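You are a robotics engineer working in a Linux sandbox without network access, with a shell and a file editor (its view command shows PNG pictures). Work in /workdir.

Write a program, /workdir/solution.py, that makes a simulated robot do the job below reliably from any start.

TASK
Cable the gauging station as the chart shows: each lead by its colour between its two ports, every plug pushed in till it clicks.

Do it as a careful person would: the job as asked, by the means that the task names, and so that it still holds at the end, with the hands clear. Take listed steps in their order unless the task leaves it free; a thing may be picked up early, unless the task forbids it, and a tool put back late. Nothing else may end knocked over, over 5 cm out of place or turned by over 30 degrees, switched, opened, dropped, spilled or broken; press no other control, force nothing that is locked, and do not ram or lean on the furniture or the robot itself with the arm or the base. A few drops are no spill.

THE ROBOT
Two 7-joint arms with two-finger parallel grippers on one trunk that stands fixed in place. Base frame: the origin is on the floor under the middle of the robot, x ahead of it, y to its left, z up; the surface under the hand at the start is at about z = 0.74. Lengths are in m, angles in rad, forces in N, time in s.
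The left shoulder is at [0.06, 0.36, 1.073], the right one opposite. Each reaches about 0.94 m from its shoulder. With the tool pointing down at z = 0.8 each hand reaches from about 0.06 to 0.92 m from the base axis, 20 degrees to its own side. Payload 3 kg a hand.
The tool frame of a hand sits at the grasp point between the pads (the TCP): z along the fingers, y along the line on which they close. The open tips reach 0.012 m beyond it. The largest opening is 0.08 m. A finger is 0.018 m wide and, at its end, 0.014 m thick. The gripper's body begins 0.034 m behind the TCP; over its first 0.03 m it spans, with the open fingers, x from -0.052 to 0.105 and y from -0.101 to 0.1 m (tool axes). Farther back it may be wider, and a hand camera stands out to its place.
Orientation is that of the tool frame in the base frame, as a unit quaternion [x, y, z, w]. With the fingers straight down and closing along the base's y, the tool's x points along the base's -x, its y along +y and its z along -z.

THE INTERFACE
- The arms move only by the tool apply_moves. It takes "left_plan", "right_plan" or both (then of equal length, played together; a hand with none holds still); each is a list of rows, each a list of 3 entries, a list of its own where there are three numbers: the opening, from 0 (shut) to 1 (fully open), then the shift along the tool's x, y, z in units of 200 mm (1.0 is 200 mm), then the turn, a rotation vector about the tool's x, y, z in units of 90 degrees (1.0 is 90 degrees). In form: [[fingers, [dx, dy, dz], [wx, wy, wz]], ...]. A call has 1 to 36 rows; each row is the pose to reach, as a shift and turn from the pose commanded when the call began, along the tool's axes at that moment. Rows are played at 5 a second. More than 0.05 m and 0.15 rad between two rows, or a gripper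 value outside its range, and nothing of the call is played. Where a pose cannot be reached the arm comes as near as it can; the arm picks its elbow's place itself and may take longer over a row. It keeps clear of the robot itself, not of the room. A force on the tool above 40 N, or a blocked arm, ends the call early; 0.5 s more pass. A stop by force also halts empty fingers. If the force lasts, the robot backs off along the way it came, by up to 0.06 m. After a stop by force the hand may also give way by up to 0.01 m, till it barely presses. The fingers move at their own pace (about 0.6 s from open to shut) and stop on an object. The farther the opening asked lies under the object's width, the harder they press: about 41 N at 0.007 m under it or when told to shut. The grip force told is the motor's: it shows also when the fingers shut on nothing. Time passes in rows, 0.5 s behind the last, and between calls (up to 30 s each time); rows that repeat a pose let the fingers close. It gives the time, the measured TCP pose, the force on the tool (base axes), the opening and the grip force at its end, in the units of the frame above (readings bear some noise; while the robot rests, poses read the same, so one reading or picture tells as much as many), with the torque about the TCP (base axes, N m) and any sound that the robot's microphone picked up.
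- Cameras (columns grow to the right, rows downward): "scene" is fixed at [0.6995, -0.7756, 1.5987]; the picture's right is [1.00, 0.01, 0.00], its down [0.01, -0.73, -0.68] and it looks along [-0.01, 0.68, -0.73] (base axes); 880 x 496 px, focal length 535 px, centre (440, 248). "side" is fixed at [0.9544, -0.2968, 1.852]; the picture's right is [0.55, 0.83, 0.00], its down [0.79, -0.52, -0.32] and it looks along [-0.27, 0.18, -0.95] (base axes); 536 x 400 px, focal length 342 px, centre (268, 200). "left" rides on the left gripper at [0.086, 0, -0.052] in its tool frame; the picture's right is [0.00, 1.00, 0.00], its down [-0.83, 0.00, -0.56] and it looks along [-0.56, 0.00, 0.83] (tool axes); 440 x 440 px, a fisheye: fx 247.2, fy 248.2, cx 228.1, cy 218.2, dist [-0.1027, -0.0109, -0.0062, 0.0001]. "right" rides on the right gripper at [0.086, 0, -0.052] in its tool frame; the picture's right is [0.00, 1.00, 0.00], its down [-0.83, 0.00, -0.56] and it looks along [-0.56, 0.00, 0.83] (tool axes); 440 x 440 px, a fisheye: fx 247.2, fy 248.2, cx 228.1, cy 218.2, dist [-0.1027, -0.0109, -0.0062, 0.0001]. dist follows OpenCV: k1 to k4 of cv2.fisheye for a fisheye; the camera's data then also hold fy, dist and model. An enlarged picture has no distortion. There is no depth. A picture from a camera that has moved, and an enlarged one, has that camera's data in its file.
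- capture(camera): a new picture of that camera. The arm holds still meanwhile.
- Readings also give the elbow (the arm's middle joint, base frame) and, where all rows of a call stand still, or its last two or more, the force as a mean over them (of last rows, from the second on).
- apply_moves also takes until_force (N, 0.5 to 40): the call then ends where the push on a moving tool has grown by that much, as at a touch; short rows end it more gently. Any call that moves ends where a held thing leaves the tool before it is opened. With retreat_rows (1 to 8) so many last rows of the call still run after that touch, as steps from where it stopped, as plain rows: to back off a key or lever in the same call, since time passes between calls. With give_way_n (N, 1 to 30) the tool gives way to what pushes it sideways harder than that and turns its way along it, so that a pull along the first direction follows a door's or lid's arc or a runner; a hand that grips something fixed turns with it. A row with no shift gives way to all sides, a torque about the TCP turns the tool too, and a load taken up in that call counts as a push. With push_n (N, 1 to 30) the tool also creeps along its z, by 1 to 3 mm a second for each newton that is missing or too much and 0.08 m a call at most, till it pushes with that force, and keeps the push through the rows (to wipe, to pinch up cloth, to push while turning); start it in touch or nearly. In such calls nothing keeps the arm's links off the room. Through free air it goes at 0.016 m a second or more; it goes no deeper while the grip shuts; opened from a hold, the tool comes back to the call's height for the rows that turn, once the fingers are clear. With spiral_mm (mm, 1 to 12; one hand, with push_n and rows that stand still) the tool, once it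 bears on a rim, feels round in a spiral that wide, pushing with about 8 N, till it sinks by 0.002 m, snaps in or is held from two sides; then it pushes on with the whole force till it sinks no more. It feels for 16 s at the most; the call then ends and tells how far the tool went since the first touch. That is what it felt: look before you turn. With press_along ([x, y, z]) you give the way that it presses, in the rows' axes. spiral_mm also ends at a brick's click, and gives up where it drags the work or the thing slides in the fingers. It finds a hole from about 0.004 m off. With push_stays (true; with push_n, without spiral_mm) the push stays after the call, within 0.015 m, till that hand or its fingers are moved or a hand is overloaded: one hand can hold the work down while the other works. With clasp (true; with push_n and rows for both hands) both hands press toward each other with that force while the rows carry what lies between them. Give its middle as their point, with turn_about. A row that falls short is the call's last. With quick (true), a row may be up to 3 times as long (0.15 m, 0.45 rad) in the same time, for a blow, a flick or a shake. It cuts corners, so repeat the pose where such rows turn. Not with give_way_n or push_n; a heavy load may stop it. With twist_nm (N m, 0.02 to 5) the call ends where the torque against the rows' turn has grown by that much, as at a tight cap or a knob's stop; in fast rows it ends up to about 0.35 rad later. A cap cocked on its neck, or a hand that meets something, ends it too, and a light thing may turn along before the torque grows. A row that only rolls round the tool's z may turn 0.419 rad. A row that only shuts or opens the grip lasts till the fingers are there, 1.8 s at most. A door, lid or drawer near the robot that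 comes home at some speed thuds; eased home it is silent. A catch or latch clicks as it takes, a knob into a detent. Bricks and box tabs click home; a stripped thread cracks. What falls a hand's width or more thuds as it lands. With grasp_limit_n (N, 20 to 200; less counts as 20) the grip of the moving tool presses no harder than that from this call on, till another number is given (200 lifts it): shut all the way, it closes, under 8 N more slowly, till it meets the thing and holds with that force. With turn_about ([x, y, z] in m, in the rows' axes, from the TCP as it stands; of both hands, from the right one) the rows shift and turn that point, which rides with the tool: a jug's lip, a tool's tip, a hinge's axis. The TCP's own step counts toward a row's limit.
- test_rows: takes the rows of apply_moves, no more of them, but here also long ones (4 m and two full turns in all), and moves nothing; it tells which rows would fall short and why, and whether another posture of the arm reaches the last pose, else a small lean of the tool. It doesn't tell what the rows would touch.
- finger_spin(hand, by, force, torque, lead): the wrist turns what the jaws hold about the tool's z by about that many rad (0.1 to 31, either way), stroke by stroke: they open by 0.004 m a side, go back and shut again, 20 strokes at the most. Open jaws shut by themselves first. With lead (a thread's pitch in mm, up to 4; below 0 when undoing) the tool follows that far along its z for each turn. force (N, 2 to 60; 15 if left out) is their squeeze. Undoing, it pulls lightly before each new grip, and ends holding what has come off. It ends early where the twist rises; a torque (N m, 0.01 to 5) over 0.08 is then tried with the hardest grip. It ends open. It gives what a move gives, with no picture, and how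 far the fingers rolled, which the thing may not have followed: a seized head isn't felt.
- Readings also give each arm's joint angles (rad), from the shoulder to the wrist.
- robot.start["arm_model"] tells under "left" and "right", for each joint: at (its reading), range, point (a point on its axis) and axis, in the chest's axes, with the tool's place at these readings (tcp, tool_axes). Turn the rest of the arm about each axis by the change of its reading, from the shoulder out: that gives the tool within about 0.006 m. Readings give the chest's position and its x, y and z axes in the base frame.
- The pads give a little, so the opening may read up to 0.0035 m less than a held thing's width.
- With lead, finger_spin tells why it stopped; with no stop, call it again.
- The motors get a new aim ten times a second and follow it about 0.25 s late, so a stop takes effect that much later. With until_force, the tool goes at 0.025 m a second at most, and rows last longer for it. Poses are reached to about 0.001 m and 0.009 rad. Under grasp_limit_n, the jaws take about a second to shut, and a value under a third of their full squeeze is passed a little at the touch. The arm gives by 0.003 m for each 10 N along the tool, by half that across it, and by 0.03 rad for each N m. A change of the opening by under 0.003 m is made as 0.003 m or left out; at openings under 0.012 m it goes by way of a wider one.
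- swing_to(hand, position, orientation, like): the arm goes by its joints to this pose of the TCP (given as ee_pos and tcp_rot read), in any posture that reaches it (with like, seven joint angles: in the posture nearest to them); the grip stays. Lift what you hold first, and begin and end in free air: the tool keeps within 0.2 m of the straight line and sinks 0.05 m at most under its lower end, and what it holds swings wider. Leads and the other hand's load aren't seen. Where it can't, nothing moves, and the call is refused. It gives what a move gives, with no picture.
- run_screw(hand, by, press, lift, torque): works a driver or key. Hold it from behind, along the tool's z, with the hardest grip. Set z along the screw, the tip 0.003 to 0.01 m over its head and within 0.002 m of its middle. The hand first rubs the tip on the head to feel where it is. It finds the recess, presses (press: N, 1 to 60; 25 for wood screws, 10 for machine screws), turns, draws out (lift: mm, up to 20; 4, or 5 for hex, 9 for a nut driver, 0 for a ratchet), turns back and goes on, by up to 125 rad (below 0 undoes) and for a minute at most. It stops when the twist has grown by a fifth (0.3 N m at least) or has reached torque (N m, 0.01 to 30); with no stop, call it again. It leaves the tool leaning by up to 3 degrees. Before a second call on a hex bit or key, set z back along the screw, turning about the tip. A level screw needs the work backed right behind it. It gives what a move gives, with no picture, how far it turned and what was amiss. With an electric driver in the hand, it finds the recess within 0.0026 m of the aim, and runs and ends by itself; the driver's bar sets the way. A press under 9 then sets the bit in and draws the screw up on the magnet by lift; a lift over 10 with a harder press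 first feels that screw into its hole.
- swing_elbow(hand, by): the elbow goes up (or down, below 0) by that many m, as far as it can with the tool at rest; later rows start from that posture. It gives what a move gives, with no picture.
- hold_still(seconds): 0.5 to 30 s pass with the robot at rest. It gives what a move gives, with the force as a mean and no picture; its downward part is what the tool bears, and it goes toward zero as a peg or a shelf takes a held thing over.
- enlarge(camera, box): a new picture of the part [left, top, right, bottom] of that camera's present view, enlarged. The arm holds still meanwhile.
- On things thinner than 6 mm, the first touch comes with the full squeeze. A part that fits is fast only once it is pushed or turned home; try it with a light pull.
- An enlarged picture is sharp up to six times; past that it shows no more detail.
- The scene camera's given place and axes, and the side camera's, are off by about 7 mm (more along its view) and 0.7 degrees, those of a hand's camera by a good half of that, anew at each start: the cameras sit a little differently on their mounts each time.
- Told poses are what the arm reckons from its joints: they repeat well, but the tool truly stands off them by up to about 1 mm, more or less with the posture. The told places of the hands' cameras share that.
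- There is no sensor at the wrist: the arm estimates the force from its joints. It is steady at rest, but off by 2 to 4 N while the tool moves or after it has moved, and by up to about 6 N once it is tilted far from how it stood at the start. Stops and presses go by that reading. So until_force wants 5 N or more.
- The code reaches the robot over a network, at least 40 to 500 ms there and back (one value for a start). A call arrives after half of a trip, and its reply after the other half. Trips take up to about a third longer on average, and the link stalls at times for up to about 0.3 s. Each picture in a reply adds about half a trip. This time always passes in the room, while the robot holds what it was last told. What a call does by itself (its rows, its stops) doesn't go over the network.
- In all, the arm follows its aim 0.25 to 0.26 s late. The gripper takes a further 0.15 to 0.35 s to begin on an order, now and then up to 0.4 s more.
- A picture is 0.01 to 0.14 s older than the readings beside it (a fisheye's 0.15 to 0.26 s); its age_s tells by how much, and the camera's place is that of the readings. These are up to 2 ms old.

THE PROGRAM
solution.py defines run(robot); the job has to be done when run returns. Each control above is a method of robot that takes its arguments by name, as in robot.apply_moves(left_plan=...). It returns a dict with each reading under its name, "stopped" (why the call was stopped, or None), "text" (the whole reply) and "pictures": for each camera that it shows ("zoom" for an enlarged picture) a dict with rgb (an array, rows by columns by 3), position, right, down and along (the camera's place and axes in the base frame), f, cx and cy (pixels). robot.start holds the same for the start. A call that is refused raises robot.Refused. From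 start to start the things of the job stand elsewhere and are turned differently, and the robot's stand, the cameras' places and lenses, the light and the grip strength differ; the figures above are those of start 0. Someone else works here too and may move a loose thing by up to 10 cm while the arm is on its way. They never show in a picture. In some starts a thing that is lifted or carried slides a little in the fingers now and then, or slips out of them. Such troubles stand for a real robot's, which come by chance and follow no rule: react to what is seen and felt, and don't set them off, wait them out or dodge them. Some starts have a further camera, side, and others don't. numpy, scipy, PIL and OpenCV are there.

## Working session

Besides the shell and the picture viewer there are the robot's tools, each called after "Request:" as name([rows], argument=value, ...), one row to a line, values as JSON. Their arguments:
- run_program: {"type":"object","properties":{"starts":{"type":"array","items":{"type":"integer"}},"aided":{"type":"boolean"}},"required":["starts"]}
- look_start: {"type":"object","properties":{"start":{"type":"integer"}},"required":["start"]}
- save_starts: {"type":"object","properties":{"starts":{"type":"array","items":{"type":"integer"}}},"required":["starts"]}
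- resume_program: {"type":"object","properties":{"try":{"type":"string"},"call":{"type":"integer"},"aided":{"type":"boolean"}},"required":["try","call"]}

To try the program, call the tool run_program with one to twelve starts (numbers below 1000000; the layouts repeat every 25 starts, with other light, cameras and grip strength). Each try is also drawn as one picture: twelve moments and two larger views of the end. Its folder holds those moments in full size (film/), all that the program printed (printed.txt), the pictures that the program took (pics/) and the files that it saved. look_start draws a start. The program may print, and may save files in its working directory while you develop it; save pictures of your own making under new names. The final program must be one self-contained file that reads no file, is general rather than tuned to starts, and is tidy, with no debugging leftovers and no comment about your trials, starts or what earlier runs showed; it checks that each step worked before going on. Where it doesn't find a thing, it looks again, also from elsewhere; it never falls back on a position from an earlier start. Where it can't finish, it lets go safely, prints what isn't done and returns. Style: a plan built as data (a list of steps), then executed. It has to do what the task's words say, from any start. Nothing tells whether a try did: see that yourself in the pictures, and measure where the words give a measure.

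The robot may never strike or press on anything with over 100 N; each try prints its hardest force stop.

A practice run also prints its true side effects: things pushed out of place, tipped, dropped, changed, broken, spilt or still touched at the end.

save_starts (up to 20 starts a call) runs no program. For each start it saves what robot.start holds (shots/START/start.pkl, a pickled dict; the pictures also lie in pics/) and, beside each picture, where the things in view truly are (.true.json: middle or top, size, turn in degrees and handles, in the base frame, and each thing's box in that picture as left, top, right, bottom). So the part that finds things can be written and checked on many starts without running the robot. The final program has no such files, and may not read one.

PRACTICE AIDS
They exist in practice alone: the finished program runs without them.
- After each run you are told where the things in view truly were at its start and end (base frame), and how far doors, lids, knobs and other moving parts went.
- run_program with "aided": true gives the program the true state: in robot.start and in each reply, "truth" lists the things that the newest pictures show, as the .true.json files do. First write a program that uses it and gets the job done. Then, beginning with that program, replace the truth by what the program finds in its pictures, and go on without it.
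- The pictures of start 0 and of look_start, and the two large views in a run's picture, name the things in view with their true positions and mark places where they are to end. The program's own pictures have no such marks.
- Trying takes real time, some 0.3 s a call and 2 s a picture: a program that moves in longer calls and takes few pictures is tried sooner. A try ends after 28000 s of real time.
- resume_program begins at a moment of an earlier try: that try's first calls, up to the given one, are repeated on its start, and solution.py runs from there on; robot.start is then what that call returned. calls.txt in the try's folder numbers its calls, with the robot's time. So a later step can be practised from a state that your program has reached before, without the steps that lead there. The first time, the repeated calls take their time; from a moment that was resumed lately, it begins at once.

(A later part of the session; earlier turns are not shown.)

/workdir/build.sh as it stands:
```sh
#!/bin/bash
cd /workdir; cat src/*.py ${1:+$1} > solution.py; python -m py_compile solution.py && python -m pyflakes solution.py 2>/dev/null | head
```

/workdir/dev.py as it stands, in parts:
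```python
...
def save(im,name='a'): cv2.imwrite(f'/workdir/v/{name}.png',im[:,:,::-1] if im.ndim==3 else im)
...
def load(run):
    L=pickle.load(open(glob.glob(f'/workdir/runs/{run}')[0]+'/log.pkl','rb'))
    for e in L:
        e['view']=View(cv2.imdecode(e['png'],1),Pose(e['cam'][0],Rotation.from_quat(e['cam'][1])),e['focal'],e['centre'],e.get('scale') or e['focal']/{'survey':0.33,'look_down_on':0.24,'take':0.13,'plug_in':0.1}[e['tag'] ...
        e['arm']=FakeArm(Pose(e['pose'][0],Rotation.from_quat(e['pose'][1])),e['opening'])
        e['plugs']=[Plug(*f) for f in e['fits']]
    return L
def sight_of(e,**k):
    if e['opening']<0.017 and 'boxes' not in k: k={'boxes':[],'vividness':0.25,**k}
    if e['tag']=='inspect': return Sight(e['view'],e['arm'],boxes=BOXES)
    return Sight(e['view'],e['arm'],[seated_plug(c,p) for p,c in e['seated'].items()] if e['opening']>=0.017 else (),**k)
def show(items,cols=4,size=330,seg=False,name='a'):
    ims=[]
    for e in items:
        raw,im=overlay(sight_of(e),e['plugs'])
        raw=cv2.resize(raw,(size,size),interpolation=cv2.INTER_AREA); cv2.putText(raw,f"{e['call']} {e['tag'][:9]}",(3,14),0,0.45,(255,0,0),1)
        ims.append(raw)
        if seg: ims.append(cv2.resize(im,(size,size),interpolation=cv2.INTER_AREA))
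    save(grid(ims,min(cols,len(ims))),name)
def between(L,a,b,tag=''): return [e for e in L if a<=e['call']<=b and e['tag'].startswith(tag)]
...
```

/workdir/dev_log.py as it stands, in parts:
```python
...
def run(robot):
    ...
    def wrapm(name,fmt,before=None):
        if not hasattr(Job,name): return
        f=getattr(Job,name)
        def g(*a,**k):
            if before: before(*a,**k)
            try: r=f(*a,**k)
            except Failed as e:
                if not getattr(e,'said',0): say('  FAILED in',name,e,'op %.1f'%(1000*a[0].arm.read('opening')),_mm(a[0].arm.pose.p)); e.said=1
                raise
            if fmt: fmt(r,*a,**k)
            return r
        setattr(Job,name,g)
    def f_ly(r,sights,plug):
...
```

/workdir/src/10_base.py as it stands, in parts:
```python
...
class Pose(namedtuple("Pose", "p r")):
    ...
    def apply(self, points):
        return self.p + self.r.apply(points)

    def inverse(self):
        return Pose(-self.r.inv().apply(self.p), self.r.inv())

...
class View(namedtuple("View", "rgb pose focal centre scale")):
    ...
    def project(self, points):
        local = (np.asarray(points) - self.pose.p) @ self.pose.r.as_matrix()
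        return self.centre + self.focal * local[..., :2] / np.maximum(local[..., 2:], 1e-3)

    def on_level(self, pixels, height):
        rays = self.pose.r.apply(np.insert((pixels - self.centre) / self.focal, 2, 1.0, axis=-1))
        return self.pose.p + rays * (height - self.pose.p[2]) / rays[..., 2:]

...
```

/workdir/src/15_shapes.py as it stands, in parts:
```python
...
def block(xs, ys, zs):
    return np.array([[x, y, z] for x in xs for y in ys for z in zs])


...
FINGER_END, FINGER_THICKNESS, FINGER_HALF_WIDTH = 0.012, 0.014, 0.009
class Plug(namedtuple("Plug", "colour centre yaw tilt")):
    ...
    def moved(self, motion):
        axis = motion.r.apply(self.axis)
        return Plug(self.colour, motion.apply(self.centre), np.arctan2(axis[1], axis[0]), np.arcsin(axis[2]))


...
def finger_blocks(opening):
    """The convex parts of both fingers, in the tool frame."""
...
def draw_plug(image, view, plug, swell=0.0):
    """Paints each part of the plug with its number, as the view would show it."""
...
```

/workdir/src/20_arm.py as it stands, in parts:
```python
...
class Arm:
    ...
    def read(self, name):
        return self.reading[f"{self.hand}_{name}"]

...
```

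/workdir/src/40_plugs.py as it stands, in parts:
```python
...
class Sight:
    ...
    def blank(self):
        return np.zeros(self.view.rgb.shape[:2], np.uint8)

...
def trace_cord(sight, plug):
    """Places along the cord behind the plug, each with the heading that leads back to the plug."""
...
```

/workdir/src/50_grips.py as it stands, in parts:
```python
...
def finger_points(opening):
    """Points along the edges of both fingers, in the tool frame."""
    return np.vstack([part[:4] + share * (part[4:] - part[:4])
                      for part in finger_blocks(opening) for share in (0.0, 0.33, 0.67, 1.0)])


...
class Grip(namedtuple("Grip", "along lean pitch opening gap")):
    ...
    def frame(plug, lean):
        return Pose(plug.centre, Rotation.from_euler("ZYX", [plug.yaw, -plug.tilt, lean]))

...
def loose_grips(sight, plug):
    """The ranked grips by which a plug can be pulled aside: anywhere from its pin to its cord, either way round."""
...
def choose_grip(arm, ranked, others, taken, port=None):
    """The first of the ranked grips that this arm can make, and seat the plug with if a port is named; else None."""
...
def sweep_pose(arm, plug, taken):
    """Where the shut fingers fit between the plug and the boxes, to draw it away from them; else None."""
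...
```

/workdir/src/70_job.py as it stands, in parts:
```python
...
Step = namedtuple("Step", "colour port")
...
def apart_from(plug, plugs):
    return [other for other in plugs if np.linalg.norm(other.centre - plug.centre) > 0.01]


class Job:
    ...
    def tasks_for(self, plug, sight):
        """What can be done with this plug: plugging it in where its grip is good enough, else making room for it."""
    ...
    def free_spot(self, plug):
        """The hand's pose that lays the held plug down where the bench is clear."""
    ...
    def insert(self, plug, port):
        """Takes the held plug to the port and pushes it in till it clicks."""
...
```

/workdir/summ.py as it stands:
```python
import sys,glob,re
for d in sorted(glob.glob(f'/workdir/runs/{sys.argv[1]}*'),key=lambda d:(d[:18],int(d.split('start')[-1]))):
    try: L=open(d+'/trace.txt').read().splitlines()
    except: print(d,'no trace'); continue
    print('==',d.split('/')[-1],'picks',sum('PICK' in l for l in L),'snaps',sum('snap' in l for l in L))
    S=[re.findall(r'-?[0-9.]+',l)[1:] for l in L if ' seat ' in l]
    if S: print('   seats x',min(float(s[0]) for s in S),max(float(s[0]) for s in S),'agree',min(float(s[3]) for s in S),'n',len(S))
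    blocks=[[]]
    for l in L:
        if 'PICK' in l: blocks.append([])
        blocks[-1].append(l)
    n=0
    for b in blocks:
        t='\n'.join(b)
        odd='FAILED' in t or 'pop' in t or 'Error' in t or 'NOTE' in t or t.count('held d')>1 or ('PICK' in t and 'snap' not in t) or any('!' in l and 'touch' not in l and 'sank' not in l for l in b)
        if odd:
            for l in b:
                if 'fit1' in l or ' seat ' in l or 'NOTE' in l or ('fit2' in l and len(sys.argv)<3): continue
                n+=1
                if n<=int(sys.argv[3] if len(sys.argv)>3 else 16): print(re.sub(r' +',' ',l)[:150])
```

Request:
run_program(starts=[3,4,7,15], aided=true)

```text
start 3: the program crashed; ended at 48 s after 32 calls; force stops 0; side effects: none; picture: runs/012_start3/film.png
truly, at the start (base frame, m): red lead middle [0.632, 0.209, 0.747]; red plug middle [0.637, 0.056, 0.747], turned 22.0 degrees; red plug middle [0.675, 0.074, 0.747], turned 21.0 degrees; yellow lead middle [0.746, 0.361, 0.744]; yellow plug middle [0.704, 0.222, 0.747], turned -21.0 degrees; yellow plug middle [0.744, 0.209, 0.747], turned -23.0 degrees; blue lead middle [0.664, 0.278, 0.743]; blue plug middle [0.573, 0.158, 0.747], turned -33.0 degrees; blue plug middle [0.609, 0.138, 0.747], turned -37.0 degrees; green lead middle [0.585, -0.231, 0.743]; green plug middle [0.584, -0.08, 0.747], turned -10.0 degrees; green plug middle [0.626, -0.085, 0.747], turned -10.0 degrees; black lead middle [0.75, -0.164, 0.743]; black plug middle [0.698, -0.034, 0.747], turned 29.0 degrees; black plug middle [0.734, -0.012, 0.747], turned 29.0 degrees
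truly, at the end (base frame, m): red lead middle [0.632, 0.209, 0.747]; red plug middle [0.637, 0.056, 0.747], turned 22.0 degrees; red plug middle [0.675, 0.074, 0.747], turned 21.0 degrees; yellow lead middle [0.746, 0.361, 0.744]; yellow plug middle [0.704, 0.222, 0.747], turned -21.0 degrees; yellow plug middle [0.744, 0.209, 0.747], turned -23.0 degrees; blue lead middle [0.664, 0.278, 0.743]; blue plug middle [0.573, 0.158, 0.747], turned -33.0 degrees; blue plug middle [0.609, 0.138, 0.747], turned -37.0 degrees; green lead middle [0.585, -0.231, 0.743]; green plug middle [0.584, -0.08, 0.747], turned -10.0 degrees; green plug middle [0.626, -0.085, 0.747], turned -10.0 degrees; black lead middle [0.75, -0.164, 0.743]; black plug middle [0.698, -0.034, 0.747], turned 29.0 degrees; black plug middle [0.734, -0.012, 0.747], turned 29.0 degrees
CRASH
seated 0 calls 32 real 25
Traceback (most recent call last):
  File "solution.py", line 1229, in run
    try: _run(R())
         ~~~~^^^^^
  File "solution.py", line 1141, in run
    job.connect()
    ~~~~~~~~~~~^^
  File "solution.py", line 1123, in connect
    self.attempt(self.next_task())
                 ~~~~~~~~~~~~~~^^
  File "solution.py", line 1205, in g
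    if fmt: fmt(r,*a,**k)
            ~~~^^^^^^^^^^
  File "solution.py", line 1218, in <lambda>
    wrapm('next_task',lambda r,job,*a: say('PICK',r.action.__name__,r.port or '',r.arm.hand,_pl(r.plug),'c%.1f'%r.cost,'loose %d/%d'%(len(job.loose),len(job.plan)),'views',len(job.sights),'t',round(job.arm.reading['clock'])))
                                       ~~~^^^^^^^^^^^^^^^^^^^^^^^^^^^^^^^^^^^^^^^^^^^^^^^^^^^^^^^^^^^^^^^^^^^^^^^^^^^^^^^^^^^^^^^^^^^^^^^^^^^^^^^^^^^^^^^^^^^^^^^^^^^^^^^^^^^^^^^^^^^^^^^^^^^^^^^^^^^^^^^^^^^^^^^^^^^^^^^^^^^^^^
  File "solution.py", line 1157, in say
    def say(*a): print('%d'%state['calls'],*a,file=out,flush=True)
                 ~~~~~^^^^^^^^^^^^^^^^^^^^^^^^^^^^^^^^^^^^^^^^^^^^
TypeError: run.<locals>.<lambda>() got an unexpected keyword argument 'file'

During handling of the above exception, another exception occurred:

Traceback (most recent call last):
  File "solution.py", line 1230, in run
    except Exception: print("CRASH"); say(traceback.format_exc())
                                      ~~~^^^^^^^^^^^^^^^^^^^^^^^^
  File "solution.py", line 1157, in say
    def say(*a): print('%d'%state['calls'],*a,file=out,flush=True)
                 ~~~~~^^^^^^^^^^^^^^^^^^^^^^^^^^^^^^^^^^^^^^^^^^^^
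TypeError: run.<locals>.<lambda>() got an unexpected keyword argument 'file'

start 4: the program crashed; ended at 53 s after 32 calls; force stops 0; side effects: none; picture: runs/012_start4/film.png
truly, at the start (base frame, m): red lead middle [0.699, 0.078, 0.748]; red plug middle [0.619, -0.048, 0.747], turned -29.0 degrees; red plug middle [0.657, -0.066, 0.747], turned -26.0 degrees; yellow lead middle [0.656, 0.184, 0.743]; yellow plug middle [0.677, 0.035, 0.747], turned 10.0 degrees; yellow plug middle [0.718, 0.046, 0.747], turned 15.0 degrees; blue lead middle [0.542, 0.223, 0.743]; blue plug middle [0.567, 0.074, 0.747], turned 15.0 degrees; blue plug middle [0.607, 0.087, 0.747], turned 15.0 degrees; green lead middle [0.589, -0.316, 0.743]; green plug middle [0.587, -0.165, 0.747], turned -10.0 degrees; green plug middle [0.629, -0.171, 0.747], turned -10.0 degrees; black lead middle [0.675, -0.296, 0.743]; black plug middle [0.687, -0.146, 0.747], turned -15.0 degrees; black plug middle [0.728, -0.155, 0.747], turned -15.0 degrees
truly, at the end (base frame, m): red lead middle [0.699, 0.078, 0.748]; red plug middle [0.619, -0.048, 0.747], turned -29.0 degrees; red plug middle [0.657, -0.066, 0.747], turned -26.0 degrees; yellow lead middle [0.656, 0.184, 0.743]; yellow plug middle [0.677, 0.035, 0.747], turned 10.0 degrees; yellow plug middle [0.718, 0.046, 0.747], turned 15.0 degrees; blue lead middle [0.542, 0.223, 0.743]; blue plug middle [0.567, 0.074, 0.747], turned 15.0 degrees; blue plug middle [0.607, 0.087, 0.747], turned 15.0 degrees; green lead middle [0.589, -0.316, 0.743]; green plug middle [0.587, -0.165, 0.747], turned -10.0 degrees; green plug middle [0.629, -0.171, 0.747], turned -10.0 degrees; black lead middle [0.675, -0.296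, 0.743]; black plug middle [0.687, -0.146, 0.747], turned -15.0 degrees; black plug middle [0.728, -0.155, 0.747], turned -15.0 degrees
CRASH
seated 0 calls 32 real 25
Traceback (most recent call last):
  File "solution.py", line 1229, in run
    try: _run(R())
         ~~~~^^^^^
  File "solution.py", line 1141, in run
    job.connect()
    ~~~~~~~~~~~^^
  File "solution.py", line 1123, in connect
    self.attempt(self.next_task())
                 ~~~~~~~~~~~~~~^^
  File "solution.py", line 1205, in g
    if fmt: fmt(r,*a,**k)
            ~~~^^^^^^^^^^
  File "solution.py", line 1218, in <lambda>
    wrapm('next_task',lambda r,job,*a: say('PICK',r.action.__name__,r.port or '',r.arm.hand,_pl(r.plug),'c%.1f'%r.cost,'loose %d/%d'%(len(job.loose),len(job.plan)),'views',len(job.sights),'t',round(job.arm.reading['clock'])))
                                       ~~~^^^^^^^^^^^^^^^^^^^^^^^^^^^^^^^^^^^^^^^^^^^^^^^^^^^^^^^^^^^^^^^^^^^^^^^^^^^^^^^^^^^^^^^^^^^^^^^^^^^^^^^^^^^^^^^^^^^^^^^^^^^^^^^^^^^^^^^^^^^^^^^^^^^^^^^^^^^^^^^^^^^^^^^^^^^^^^^^^^^^^^
  File "solution.py", line 1157, in say
    def say(*a): print('%d'%state['calls'],*a,file=out,flush=True)
                 ~~~~~^^^^^^^^^^^^^^^^^^^^^^^^^^^^^^^^^^^^^^^^^^^^
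TypeError: run.<locals>.<lambda>() got an unexpected keyword argument 'file'

During handling of the above exception, another exception occurred:

Traceback (most recent call last):
  File "solution.py", line 1230, in run
    except Exception: print("CRASH"); say(traceback.format_exc())
                                      ~~~^^^^^^^^^^^^^^^^^^^^^^^^
  File "solution.py", line 1157, in say
    def say(*a): print('%d'%state['calls'],*a,file=out,flush=True)
                 ~~~~~^^^^^^^^^^^^^^^^^^^^^^^^^^^^^^^^^^^^^^^^^^^^
TypeError: run.<locals>.<lambda>() got an unexpected keyword argument 'file'

start 7: the program crashed; ended at 52 s after 32 calls; force stops 0; side effects: none; picture: runs/012_start7/film.png
truly, at the start (base frame, m): red lead middle [0.616, 0.204, 0.744]; red plug middle [0.676, 0.073, 0.747], turned 36.0 degrees; red plug middle [0.714, 0.081, 0.747], turned 30.0 degrees; yellow lead middle [0.752, 0.312, 0.743]; yellow plug middle [0.706, 0.172, 0.747], turned -22.0 degrees; yellow plug middle [0.745, 0.159, 0.747], turned -22.0 degrees; blue lead middle [0.558, 0.214, 0.744]; blue plug middle [0.547, 0.065, 0.747], turned 4.0 degrees; blue plug middle [0.59, 0.065, 0.747], turned 2.0 degrees; green lead middle [0.58, -0.306, 0.743]; green plug middle [0.591, -0.155, 0.748], turned 73.0 degrees; green plug middle [0.632, -0.164, 0.747], turned -15.0 degrees; black lead middle [0.557, -0.209, 0.743]; black plug middle [0.606, -0.066, 0.747], turned -30.0 degrees; black plug middle [0.643, -0.085, 0.747], turned -30.0 degrees
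truly, at the end (base frame, m): red lead middle [0.616, 0.204, 0.744]; red plug middle [0.676, 0.073, 0.747], turned 36.0 degrees; red plug middle [0.714, 0.081, 0.747], turned 30.0 degrees; yellow lead middle [0.752, 0.312, 0.743]; yellow plug middle [0.706, 0.172, 0.747], turned -22.0 degrees; yellow plug middle [0.745, 0.159, 0.747], turned -22.0 degrees; blue lead middle [0.558, 0.214, 0.744]; blue plug middle [0.547, 0.065, 0.747], turned 4.0 degrees; blue plug middle [0.59, 0.065, 0.747], turned 2.0 degrees; green lead middle [0.58, -0.306, 0.743]; green plug middle [0.591, -0.155, 0.748], turned 73.0 degrees; green plug middle [0.632, -0.164, 0.747], turned -15.0 degrees; black lead middle [0.557, -0.209, 0.743]; black plug middle [0.606, -0.066, 0.747], turned -30.0 degrees; black plug middle [0.643, -0.085, 0.747], turned -30.0 degrees
CRASH
seated 0 calls 32 real 27
Traceback (most recent call last):
  File "solution.py", line 1229, in run
    try: _run(R())
         ~~~~^^^^^
  File "solution.py", line 1141, in run
    job.connect()
    ~~~~~~~~~~~^^
  File "solution.py", line 1123, in connect
    self.attempt(self.next_task())
                 ~~~~~~~~~~~~~~^^
  File "solution.py", line 1205, in g
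    if fmt: fmt(r,*a,**k)
            ~~~^^^^^^^^^^
  File "solution.py", line 1218, in <lambda>
    wrapm('next_task',lambda r,job,*a: say('PICK',r.action.__name__,r.port or '',r.arm.hand,_pl(r.plug),'c%.1f'%r.cost,'loose %d/%d'%(len(job.loose),len(job.plan)),'views',len(job.sights),'t',round(job.arm.reading['clock'])))
                                       ~~~^^^^^^^^^^^^^^^^^^^^^^^^^^^^^^^^^^^^^^^^^^^^^^^^^^^^^^^^^^^^^^^^^^^^^^^^^^^^^^^^^^^^^^^^^^^^^^^^^^^^^^^^^^^^^^^^^^^^^^^^^^^^^^^^^^^^^^^^^^^^^^^^^^^^^^^^^^^^^^^^^^^^^^^^^^^^^^^^^^^^^^
  File "solution.py", line 1157, in say
    def say(*a): print('%d'%state['calls'],*a,file=out,flush=True)
                 ~~~~~^^^^^^^^^^^^^^^^^^^^^^^^^^^^^^^^^^^^^^^^^^^^
TypeError: run.<locals>.<lambda>() got an unexpected keyword argument 'file'

During handling of the above exception, another exception occurred:

Traceback (most recent call last):
  File "solution.py", line 1230, in run
    except Exception: print("CRASH"); say(traceback.format_exc())
                                      ~~~^^^^^^^^^^^^^^^^^^^^^^^^
  File "solution.py", line 1157, in say
    def say(*a): print('%d'%state['calls'],*a,file=out,flush=True)
                 ~~~~~^^^^^^^^^^^^^^^^^^^^^^^^^^^^^^^^^^^^^^^^^^^^
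TypeError: run.<locals>.<lambda>() got an unexpected keyword argument 'file'

start 15: the program crashed; ended at 50 s after 32 calls; force stops 0; side effects: none; picture: runs/012_start15/film.png
truly, at the start (base frame, m): red lead middle [0.616, 0.204, 0.743]; red plug middle [0.667, 0.062, 0.747], turned 22.0 degrees; red plug middle [0.704, 0.081, 0.747], turned 24.0 degrees; yellow lead middle [0.71, 0.346, 0.743]; yellow plug middle [0.716, 0.195, 0.747], turned 7.0 degrees; yellow plug middle [0.757, 0.202, 0.747], turned 7.0 degrees; blue lead middle [0.537, 0.354, 0.744]; blue plug middle [0.557, 0.204, 0.747], turned 15.0 degrees; blue plug middle [0.598, 0.215, 0.748], turned 96.0 degrees; green lead middle [0.614, -0.232, 0.743]; green plug middle [0.585, -0.083, 0.747], turned 0.0 degrees; green plug middle [0.627, -0.081, 0.747], turned 0.0 degrees; black lead middle [0.687, -0.192, 0.743]; black plug middle [0.68, -0.041, 0.747], turned -8.0 degrees; black plug middle [0.722, -0.045, 0.747], turned -8.0 degrees
truly, at the end (base frame, m): red lead middle [0.616, 0.204, 0.743]; red plug middle [0.667, 0.062, 0.747], turned 22.0 degrees; red plug middle [0.704, 0.081, 0.747], turned 24.0 degrees; yellow lead middle [0.71, 0.346, 0.743]; yellow plug middle [0.716, 0.195, 0.747], turned 7.0 degrees; yellow plug middle [0.757, 0.202, 0.747], turned 7.0 degrees; blue lead middle [0.537, 0.354, 0.744]; blue plug middle [0.557, 0.204, 0.747], turned 15.0 degrees; blue plug middle [0.598, 0.215, 0.748], turned 96.0 degrees; green lead middle [0.614, -0.232, 0.743]; green plug middle [0.585, -0.083, 0.747], turned 0.0 degrees; green plug middle [0.627, -0.081, 0.747], turned 0.0 degrees; black lead middle [0.687, -0.192, 0.743]; black plug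 middle [0.68, -0.041, 0.747], turned -8.0 degrees; black plug middle [0.722, -0.045, 0.747], turned -8.0 degrees
CRASH
seated 0 calls 32 real 26
Traceback (most recent call last):
  File "solution.py", line 1229, in run
    try: _run(R())
         ~~~~^^^^^
  File "solution.py", line 1141, in run
    job.connect()
    ~~~~~~~~~~~^^
  File "solution.py", line 1123, in connect
    self.attempt(self.next_task())
                 ~~~~~~~~~~~~~~^^
  File "solution.py", line 1205, in g
    if fmt: fmt(r,*a,**k)
            ~~~^^^^^^^^^^
  File "solution.py", line 1218, in <lambda>
    wrapm('next_task',lambda r,job,*a: say('PICK',r.action.__name__,r.port or '',r.arm.hand,_pl(r.plug),'c%.1f'%r.cost,'loose %d/%d'%(len(job.loose),len(job.plan)),'views',len(job.sights),'t',round(job.arm.reading['clock'])))
                                       ~~~^^^^^^^^^^^^^^^^^^^^^^^^^^^^^^^^^^^^^^^^^^^^^^^^^^^^^^^^^^^^^^^^^^^^^^^^^^^^^^^^^^^^^^^^^^^^^^^^^^^^^^^^^^^^^^^^^^^^^^^^^^^^^^^^^^^^^^^^^^^^^^^^^^^^^^^^^^^^^^^^^^^^^^^^^^^^^^^^^^^^^^
  File "solution.py", line 1157, in say
    def say(*a): print('%d'%state['calls'],*a,file=out,flush=True)
                 ~~~~~^^^^^^^^^^^^^^^^^^^^^^^^^^^^^^^^^^^^^^^^^^^^
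TypeError: run.<locals>.<lambda>() got an unexpected keyword argument 'file'

During handling of the above exception, another exception occurred:

Traceback (most recent call last):
  File "solution.py", line 1230, in run
    except Exception: print("CRASH"); say(traceback.format_exc())
                                      ~~~^^^^^^^^^^^^^^^^^^^^^^^^
  File "solution.py", line 1157, in say
    def say(*a): print('%d'%state['calls'],*a,file=out,flush=True)
                 ~~~~~^^^^^^^^^^^^^^^^^^^^^^^^^^^^^^^^^^^^^^^^^^^^
TypeError: run.<locals>.<lambda>() got an unexpected keyword argument 'file'
```

```bash
cd /workdir && python summ.py 012
```

```text
== 012_start3 picks 0 snaps 0
== 012_start4 picks 0 snaps 0
== 012_start7 picks 0 snaps 0
== 012_start15 picks 0 snaps 0
```

```bash
cd /workdir && sed -i "s/    def say(\*a): print('%d'%state\['calls'\],\*a,file=out,flush=True)/    def say(*a): out.write(' '.join(map(str,(state['calls'],)+a))+'\\\\n'); out.flush()/" dev_log.py && grep -n "def say" dev_log.py && cat >> dev.py <<'EOF'
def offline_job(e,plan=None):
    st=pickle.load(open('/workdir/shots/0/start.pkl','rb'))
    job=Job(types.SimpleNamespace(start=st))
    for a in job.arms.values(): a.station=Pose(e['station'][0],Rotation.from_quat(e['station'][1]))
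    job.arm=job.arms[e['hand']]; job.seated=dict(e['seated'])
    job.plan=[Step(c,p) for c,ps in {"red": ("DIAM", "CH 3"), "yellow": ("LENGTH", "CH 1"), "blue": ("RUN-OUT", "CH 2"),"green": ("BORE", "CH 4"), "black": ("DATA", "PRINT")}.items() for p in ps if p not in job.seated]
    return job
EOF
cat > t4.py <<'EOF'
from dev import *
import time
L=load('010_start4'); S=between(L,187,189,'survey'); e=S[-1]
job=offline_job(e); job.sights=[sight_of(x) for x in S]; job.loose=e['plugs']; s=job.sights[-1]
im=s.view.rgb.copy()
for p in job.loose:
    t0=time.time(); T=job.tasks_for(p,s); print(p.colour,p.centre,[(round(t.cost,2),t.action.__name__,t.arm.hand) for t in T],round(time.time()-t0,1))
    for q in trace_cord(s,p): cv2.circle(im,tuple(int(v) for v in s.view.project(q.centre)),1,(255,255,255),-1)
    ch=choose_grip(job.arms['left'],loose_grips(s,p),apart_from(p,job.loose),job.seated)
    if ch:
        pose=ch[2].pose(ch[1]); print('  ',round(ch[0],2),ch[1].centre,np.round(ch[2],3))
        for part in finger_blocks(ch[2].opening)[::3]: cv2.polylines(im,[cv2.convexHull(s.view.project(pose.apply(part[:4])).astype(np.int32))],True,(0,160,0))
        a=job.arm=job.arms['left']; bp=a.station@pose; a.reading=dict(a.reading,left_ee_pos=bp.p,left_tcp_rot=bp.r.as_quat())
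        g=job.free_spot(p); q=p.moved(g@pose.inverse()); lab=draw_plug(s.blank(),s.view,q); im[cv2.morphologyEx(lab,cv2.MORPH_GRADIENT,np.ones((2,2),np.uint8))>0]=(255,0,255)
print(sweep_pose(job.arms['left'],Plug('yellow',np.array([-0.023,0.17,0.0072]),-1.45,0),{}).p, sweep_pose(job.arms['left'],Plug('yellow',np.array([-0.036,0.05,0.0072]),-1.95,0),{}).p)
save(cv2.resize(im,None,fx=1.6,fy=1.6))
EOF
python t4.py
```

```text
12:    def say(*a): out.write(' '.join(map(str,(state['calls'],)+a))+'\n'); out.flush()
red [-0.1941  0.1608  0.0072] [(np.float64(3.59), 'shift', 'left'), (np.float64(3.59), 'shift', 'right')] 1.1
   1.09 [-0.1917  0.1736  0.0072] [0.    0.    0.    0.026 0.005]
blue [-0.215   0.1435  0.0072] [(np.float64(2.88), 'shift', 'left'), (np.float64(2.88), 'shift', 'right')] 1.4
   0.38 [-0.2057  0.1161  0.0072] [0.    0.    0.    0.026 0.002]
blue [-0.1726  0.1564  0.0072] [(np.float64(2.74), 'shift', 'left'), (np.float64(2.74), 'shift', 'right')] 1.3
   0.24 [-0.163   0.129   0.0072] [0.    0.    0.    0.026 0.002]
[-0.014   0.173   0.0155] [-0.014   0.0528  0.0155]
```

View /workdir/v/a.png

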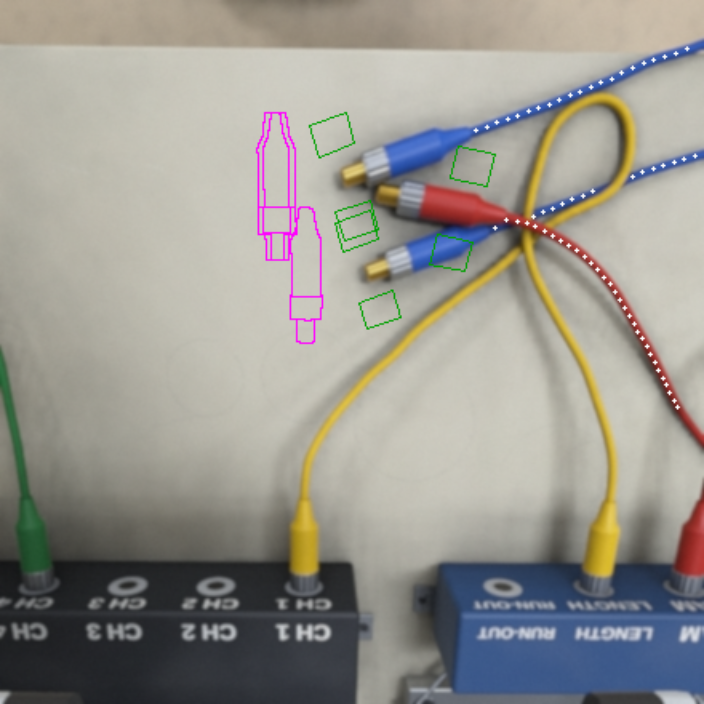

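```bash
cd /workdir && python - <<'EOF'
def sub(p,a,b,n=1):
    s=open(p).read(); assert s.count(a)>=1,(p,a); open(p,'w').write(s.replace(a,b))
sub('src/50_grips.py','''    """Points along the edges of both fingers, in the tool frame."""
    return np.vstack([part[:4] + share * (part[4:] - part[:4])
                      for part in finger_blocks(opening) for share in (0.0, 0.33, 0.67, 1.0)])''','''    """Points on the ends and along the edges of both fingers, in the tool frame."""
    across = opening / 2 + np.linspace(0.0, FINGER_THICKNESS, 4)
    ends = block(np.linspace(-FINGER_HALF_WIDTH, FINGER_HALF_WIDTH, 5), np.r_[across, -across], [FINGER_END])
    return np.vstack([ends] + [part[:4] + share * (part[4:] - part[:4])
                               for part in finger_blocks(opening) for share in (0.33, 0.67, 1.0)])''')
EOF
python t4.py && ./build.sh dev_log.py
```

```text
red [-0.1941  0.1608  0.0072] [(np.float64(4.14), 'shift', 'left'), (np.float64(4.25), 'shift', 'right')] 1.0
   1.64 [-0.1581  0.2536  0.0022] [ 0.    -0.     0.     0.026  0.   ]
blue [-0.215   0.1435  0.0072] [(np.float64(2.88), 'shift', 'left'), (np.float64(2.88), 'shift', 'right')] 1.5
   0.38 [-0.2057  0.1161  0.0072] [0.    0.    0.    0.026 0.002]
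blue [-0.1726  0.1564  0.0072] [(np.float64(2.74), 'shift', 'left'), (np.float64(2.74), 'shift', 'right')] 1.4
   0.24 [-0.163   0.129   0.0072] [0.    0.    0.    0.026 0.002]
[-0.014   0.173   0.0155] [-0.014   0.0528  0.0155]
```

Request:
run_program(starts=[3,4,7,15], aided=true)

```text
start 3: the program ran to its end; ended at 715 s after 340 calls; force stops 0; side effects: none; picture: runs/013_start3/film.png
truly, at the start (base frame, m): red lead middle [0.632, 0.209, 0.747]; red plug middle [0.637, 0.056, 0.747], turned 22.0 degrees; red plug middle [0.675, 0.074, 0.747], turned 21.0 degrees; yellow lead middle [0.746, 0.361, 0.744]; yellow plug middle [0.704, 0.222, 0.747], turned -21.0 degrees; yellow plug middle [0.744, 0.209, 0.747], turned -23.0 degrees; blue lead middle [0.664, 0.278, 0.743]; blue plug middle [0.573, 0.158, 0.747], turned -33.0 degrees; blue plug middle [0.609, 0.138, 0.747], turned -37.0 degrees; green lead middle [0.585, -0.231, 0.743]; green plug middle [0.584, -0.08, 0.747], turned -10.0 degrees; green plug middle [0.626, -0.085, 0.747], turned -10.0 degrees; black lead middle [0.75, -0.164, 0.743]; black plug middle [0.698, -0.034, 0.747], turned 29.0 degrees; black plug middle [0.734, -0.012, 0.747], turned 29.0 degrees
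truly, at the end (base frame, m): red lead middle [0.638, 0.198, 0.755]; red plug middle [0.76, 0.031, 0.774], turned -87.0 degrees; red plug middle [0.76, 0.335, 0.774], turned 10.0 degrees; yellow lead middle [0.632, 0.224, 0.753]; yellow plug middle [0.76, 0.285, 0.774], turned -87.0 degrees; yellow plug middle [0.76, 0.126, 0.774], turned 94.0 degrees; blue lead middle [0.566, 0.115, 0.681]; blue plug middle [0.522, 0.122, 0.457], turned 82.0 degrees; blue plug middle [0.76, 0.078, 0.774], turned 85.0 degrees; green lead middle [0.626, -0.097, 0.755]; green plug middle [0.76, -0.175, 0.774], turned 152.0 degrees; green plug middle [0.76, -0.018, 0.774], turned 120.0 degrees; black lead middle [0.719, -0.221, 0.751]; black plug middle [0.76, -0.295, 0.774], turned -90.0 degrees; black plug middle [0.76, -0.066, 0.774], turned 12.0 degrees
Not done: the blue lead is not in RUN-OUT.
seated 9 calls 340 real 359

start 4: the program ran to its end; ended at 684 s after 291 calls; force stops 0; side effects: none; picture: runs/013_start4/film.png
truly, at the start (base frame, m): red lead middle [0.699, 0.078, 0.748]; red plug middle [0.619, -0.048, 0.747], turned -29.0 degrees; red plug middle [0.657, -0.066, 0.747], turned -26.0 degrees; yellow lead middle [0.656, 0.184, 0.743]; yellow plug middle [0.677, 0.035, 0.747], turned 10.0 degrees; yellow plug middle [0.718, 0.046, 0.747], turned 15.0 degrees; blue lead middle [0.542, 0.223, 0.743]; blue plug middle [0.567, 0.074, 0.747], turned 15.0 degrees; blue plug middle [0.607, 0.087, 0.747], turned 15.0 degrees; green lead middle [0.589, -0.316, 0.743]; green plug middle [0.587, -0.165, 0.747], turned -10.0 degrees; green plug middle [0.629, -0.171, 0.747], turned -10.0 degrees; black lead middle [0.675, -0.296, 0.743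]; black plug middle [0.687, -0.146, 0.747], turned -15.0 degrees; black plug middle [0.728, -0.155, 0.747], turned -15.0 degrees
truly, at the end (base frame, m): red lead middle [0.654, 0.115, 0.77]; red plug middle [0.76, -0.07, 0.775], turned 82.0 degrees; red plug middle [0.76, 0.235, 0.774], turned -1.0 degrees; yellow lead middle [0.629, 0.105, 0.753]; yellow plug middle [0.76, 0.185, 0.774], turned 4.0 degrees; yellow plug middle [0.76, 0.026, 0.774], turned 88.0 degrees; blue lead middle [0.64, 0.075, 0.758]; blue plug middle [0.76, 0.135, 0.774], turned -86.0 degrees; blue plug middle [0.76, -0.022, 0.774], turned 89.0 degrees; green lead middle [0.616, -0.198, 0.756]; green plug middle [0.76, -0.118, 0.774], turned 32.0 degrees; green plug middle [0.76, -0.275, 0.775], turned 28.0 degrees; black lead middle [0.648, -0.284, 0.756]; black plug middle [0.76, -0.395, 0.774], turned -90.0 degrees; black plug middle [0.76, -0.166, 0.774], turned -88.0 degrees
seated 10 calls 291 real 363

start 7: the program ran to its end; ended at 645 s after 277 calls; force stops 0; side effects: none; picture: runs/013_start7/film.png
truly, at the start (base frame, m): red lead middle [0.616, 0.204, 0.744]; red plug middle [0.676, 0.073, 0.747], turned 36.0 degrees; red plug middle [0.714, 0.081, 0.747], turned 30.0 degrees; yellow lead middle [0.752, 0.312, 0.743]; yellow plug middle [0.706, 0.172, 0.747], turned -22.0 degrees; yellow plug middle [0.745, 0.159, 0.747], turned -22.0 degrees; blue lead middle [0.558, 0.214, 0.744]; blue plug middle [0.547, 0.065, 0.747], turned 4.0 degrees; blue plug middle [0.59, 0.065, 0.747], turned 2.0 degrees; green lead middle [0.58, -0.306, 0.743]; green plug middle [0.591, -0.155, 0.748], turned 73.0 degrees; green plug middle [0.632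, -0.164, 0.747], turned -15.0 degrees; black lead middle [0.557, -0.209, 0.743]; black plug middle [0.606, -0.066, 0.747], turned -30.0 degrees; black plug middle [0.643, -0.085, 0.747], turned -30.0 degrees
truly, at the end (base frame, m): red lead middle [0.66, 0.183, 0.762]; red plug middle [0.76, 0.335, 0.773], turned -3.0 degrees; red plug middle [0.76, 0.03, 0.774], turned 25.0 degrees; yellow lead middle [0.71, 0.275, 0.751]; yellow plug middle [0.76, 0.285, 0.774], turned -90.0 degrees; yellow plug middle [0.76, 0.126, 0.774], turned -23.0 degrees; blue lead middle [0.616, 0.158, 0.758]; blue plug middle [0.76, 0.078, 0.774], turned -84.0 degrees; blue plug middle [0.759, 0.235, 0.775], turned -169.0 degrees; green lead middle [0.621, -0.116, 0.757]; green plug middle [0.76, -0.018, 0.774], turned -19.0 degrees; green plug middle [0.76, -0.175, 0.774], turned 5.0 degrees; black lead middle [0.655, -0.154, 0.759]; black plug middle [0.76, -0.294, 0.774], turned 175.0 degrees; black plug middle [0.76, -0.066, 0.774], turned -99.0 degrees
seated 10 calls 277 real 339

start 15: the program ran to its end; ended at 952 s after 444 calls; force stops 0; side effects: none; picture: runs/013_start15/film.png
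truly, at the start (base frame, m): red lead middle [0.616, 0.204, 0.743]; red plug middle [0.667, 0.062, 0.747], turned 22.0 degrees; red plug middle [0.704, 0.081, 0.747], turned 24.0 degrees; yellow lead middle [0.71, 0.346, 0.743]; yellow plug middle [0.716, 0.195, 0.747], turned 7.0 degrees; yellow plug middle [0.757, 0.202, 0.747], turned 7.0 degrees; blue lead middle [0.537, 0.354, 0.744]; blue plug middle [0.557, 0.204, 0.747], turned 15.0 degrees; blue plug middle [0.598, 0.215, 0.748], turned 96.0 degrees; green lead middle [0.614, -0.232, 0.743]; green plug middle [0.585, -0.083, 0.747], turned 0.0 degrees; green plug middle [0.627, -0.081, 0.747], turned 0.0 degrees; black lead middle [0.687, -0.192, 0.743]; black plug middle [0.68, -0.041, 0.747], turned -8.0 degrees; black plug middle [0.722, -0.045, 0.747], turned -8.0 degrees
truly, at the end (base frame, m): red lead middle [0.681, 0.194, 0.764]; red plug middle [0.76, 0.334, 0.774], turned -11.0 degrees; red plug middle [0.76, 0.031, 0.773], turned 82.0 degrees; yellow lead middle [0.711, 0.279, 0.752]; yellow plug middle [0.76, 0.285, 0.775], turned -105.0 degrees; yellow plug middle [0.76, 0.126, 0.774], turned -83.0 degrees; blue lead middle [0.627, 0.18, 0.752]; blue plug middle [0.76, 0.078, 0.773], turned 2.0 degrees; blue plug middle [0.76, 0.235, 0.773], turned 83.0 degrees; green lead middle [0.616, -0.098, 0.755]; green plug middle [0.76, -0.018, 0.774], turned 105.0 degrees; green plug middle [0.76, -0.175, 0.774], turned 128.0 degrees; black lead middle [0.711, -0.228, 0.754]; black plug middle [0.76, -0.295, 0.774], turned -82.0 degrees; black plug middle [0.76, -0.066, 0.774], turned 2.0 degrees
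seated 10 calls 444 real 466
```

```bash
cd /workdir && python summ.py 013
```

```text
== 013_start3 picks 12 snaps 9
104 PICK g right black[-43.3 -46.2 7.2] y106 t0.0 c1.5 loose 7/7 views 2 t 221
187 PICK g LENGTH left yellow[-75.5 191.9 7.2] y-108 t0.0 c1.1 loose 4/4 views 1 t 404
192 grip s-5 lean10 pitch0 op26 gap0.0 depth4.0 
195 ! row 11: touch F [-0. -1. -0.]
196 off [-0.9 0.5 2.7] op 14.2
200 held d [-1.7 0.7 1.6] tip [-1.7 0.6 1.5] t-0.1 agree [0.98 0.89] err[-2.9 2.6 0.6] tilt 92
203 ! row 3: sank went: [0.0052, 0.0005, 0.0045] F [-1. -1. -2.]
207 held d [-0.8 0.0 -0.5] tip [-0.8 0.1 -2.3] t-3.7 agree [0.98 0.85] err[-3.1 2.1 0.5] tilt 88
210 ! row 3: sank went: [0.0088, -0.0001, 0.0012] heard: snap F [-3. -0. -1.]
236 PICK g left yellow[-35.0 178.4 7.2] y-95 t0.0 c1.5 loose 2/2 views 1 t 521
244 ! row 4: touch F [-1. 0. -1.]
244 FAILED in sweep the left hand was held up op 1.7 [-20.7 179.6 16.8]
248 PICK g left yellow[-40.7 178.2 7.2] y-90 t0.0 c2.7 loose 2/2 views 1 t 544
255 ! row 21: touch F [-2. -1. 0.]
261 PICK g CH 1 left yellow[-114.6 174.8 7.2] y-109 t0.0 c0.4 loose 2/2 views 1 t 570
266 grip s-5 lean0 pitch0 op20 gap1.5 depth6.5 
== 013_start4 picks 11 snaps 10
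   seats x 1.1 5.2 agree 0.8 n 10
196 PICK g right blue[-171.5 155.6 7.2] y-68 t0.0 c2.7 loose 3/3 views 2 t 459
200 grip s0 lean0 pitch0 op26 gap1.5 depth5.7 [-160.7 127.6 7.2]
204 off [-0.3 -0.5 -0.2] op 7.7
204 draw_out 0.05
205 spot [-131.0 87.4 15.1]
== 013_start7 picks 11 snaps 10
   seats x -1.1 9.3 agree 0.8 n 10
235 PICK g left yellow[-34.3 128.7 7.2] y-107 t0.0 c1.5 loose 1/1 views 1 t 550
== 013_start15 picks 18 snaps 10
   seats x -1.6 4.9 agree 0.76 n 10
157 PICK g CH 2 left blue[-222.8 173.1 7.2] y-72 t0.0 c0.0 loose 6/6 views 7 t 327
163 grip s-5 lean0 pitch0 op26 gap1.5 depth7.0 
167 off [0.2 -0.7 0.8] op 14.0
168 ! row 9: the held thing left the tool F [-0. -2. 2.]
168 FAILED in carry the left hand was held up op 0.0 [-224.2 177.0 53.5]
221 PICK g PRINT right black[-56.2 -76.5 7.2] y89 t0.0 c2.1 loose 4/4 views 2 t 477
224 FAILED in measure the plug has moved op 80.0 [-59.7 -113.8 190.6]
238 PICK g right black[-57.4 -76.9 7.2] y88 t0.0 c2.7 loose 4/4 views 7 t 510
240 FAILED in measure the plug has moved op 80.0 [-48.1 -106.9 191.7]
252 PICK g right black[-58.1 -78.4 7.2] y89 t0.0 c3.9 loose 4/4 views 6 t 534
254 FAILED in measure the plug has moved op 80.0 [-48.3 -108.2 191.6]
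301 PICK g left yellow[-22.0 170.8 7.2] y-82 t0.0 c1.5 loose 3/3 views 7 t 629
309 ! row 15: touch F [-2. -0. 0.]
317 PICK g left yellow[-27.8 181.2 7.2] y-92 t0.0 c2.7 loose 3/3 views 2 t 667
355 PICK g left blue[-159.7 151.5 7.2] y-45 t0.0 c3.4 loose 2/2 views 2 t 754
359 grip s0 lean0 pitch0 op26 gap4.8 depth2.4 [-150.0 142.7 7.2]
```

```bash
cd /workdir && sed -i "s/        setattr(Job,name,g)/        g.__name__=name; setattr(Job,name,g)/" dev_log.py; grep PICK runs/013_start3/trace.txt | cut -c1-90; python - <<'EOF'
import sys; sys.path.insert(0,'/workdir')
from dev import *
L=load('013_start3')
S=[e for e in between(L,0,300,'survey') if 0.03<e['view'].on_level(np.array([220.,220]),0)[1]<0.2 and e['view'].on_level(np.array([220.,220]),0)[0]>-0.2]
print([e['call'] for e in S])
for e in S: e['plugs']=[]
show(S[:12],4,300)
EOF
```

```text
32 PICK g DIAM left red[-104.5 40.7 7.2] y-65 t0.0 c0.0 loose 10/10 views 2 t 47
56 PICK g DATA right black[-81.8 -64.0 7.2] y121 t0.0 c0.9 loose 9/9 views 2 t 104
81 PICK g BORE right green[-195.3 -109.4 7.2] y83 t0.0 c0.0 loose 8/8 views 2 t 171
104 PICK g  right black[-43.3 -46.2 7.2] y106 t0.0 c1.5 loose 7/7 views 2 t 221
119 PICK g PRINT right black[-106.4 -67.6 7.2] y115 t0.0 c0.9 loose 7/7 views 2 t 252
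142 PICK g CH 4 right green[-152.9 -112.9 7.2] y89 t0.0 c0.0 loose 6/6 views 2 t 302
165 PICK g CH 3 left red[-114.3 149.3 7.2] y-38 t0.0 c0.0 loose 5/5 views 2 t 351
187 PICK g LENGTH left yellow[-75.5 191.9 7.2] y-108 t0.0 c1.1 loose 4/4 views 1 t 404
215 PICK g CH 2 left blue[-170.5 105.6 7.2] y-112 t0.0 c0.3 loose 3/3 views 1 t 476
236 PICK g  left yellow[-35.0 178.4 7.2] y-95 t0.0 c1.5 loose 2/2 views 1 t 521
248 PICK g  left yellow[-40.7 178.2 7.2] y-90 t0.0 c2.7 loose 2/2 views 1 t 544
261 PICK g CH 1 left yellow[-114.6 174.8 7.2] y-109 t0.0 c0.4 loose 2/2 views 1 t 570
[30, 54, 81, 104, 119, 142, 165, 187, 215, 236, 248, 261, 282, 299]
```

View /workdir/v/a.png

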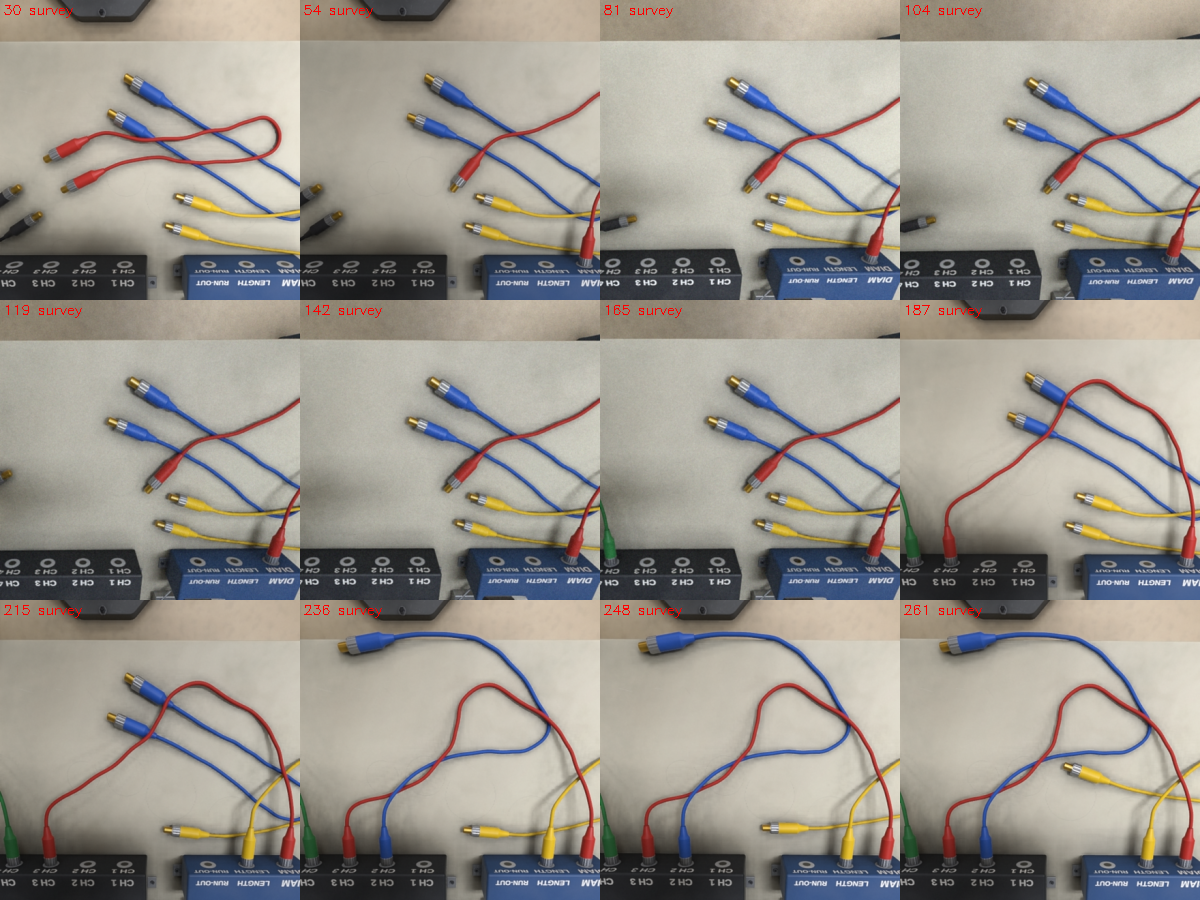

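```bash
cd /workdir && sed -n '/^301 PICK/,$p' runs/013_start15/trace.txt | grep -v "fit\| seat\|held d\|snap" | cut -c1-110 | head -30; python - <<'EOF'
import sys; sys.path.insert(0,'/workdir')
from dev import *
L=load('013_start15')
a=between(L,222,224,'measure')+between(L,302,304,'measure')+between(L,356,358,'measure')
b=[e for e in load('013_start7') if e['tag']=='inspect']
show(a+b[2:],4,300,seg=True)
EOF
```

```text
301 PICK g  left yellow[-22.0 170.8 7.2] y-82 t0.0 c1.5 loose 3/3 views 7 t 629
309    ! row 15: touch  F [-2. -0.  0.]
317 PICK g  left yellow[-27.8 181.2 7.2] y-92 t0.0 c2.7 loose 3/3 views 2 t 667
332 PICK g CH 1 left yellow[-103.2 207.2 7.2] y-122 t0.0 c2.2 loose 3/3 views 2 t 699
337   grip s-11 lean0 pitch0 op26 gap4.8 depth4.3 
341   off [0.0 0.3 1.0] op 14.0
355 PICK g  left blue[-159.7 151.5 7.2] y-45 t0.0 c3.4 loose 2/2 views 2 t 754
359   grip s0 lean0 pitch0 op26 gap4.8 depth2.4 [-150.0 142.7 7.2]
363   off [0.0 -0.1 0.4] op 14.0
363   draw_out 0.05
364   spot [-167.1 96.4 18.4]
374 PICK g RUN-OUT left blue[-102.1 136.6 7.2] y16 t0.0 c0.0 loose 2/2 views 2 t 796
379   grip s-5 lean-0 pitch0 op26 gap1.5 depth6.6 
383   off [0.2 0.0 0.0] op 14.4
383   draw_out 0.04
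398 PICK g  left black[-56.0 -76.9 7.2] y88 t0.0 c5.1 loose 1/1 views 2 t 847
413 PICK g PRINT right black[-109.8 -97.9 7.2] y104 t0.0 c0.0 loose 1/1 views 2 t 877
419   grip s-5 lean-0 pitch0 op26 gap1.5 depth7.0 
423   off [-0.0 0.2 0.8] op 14.0
```

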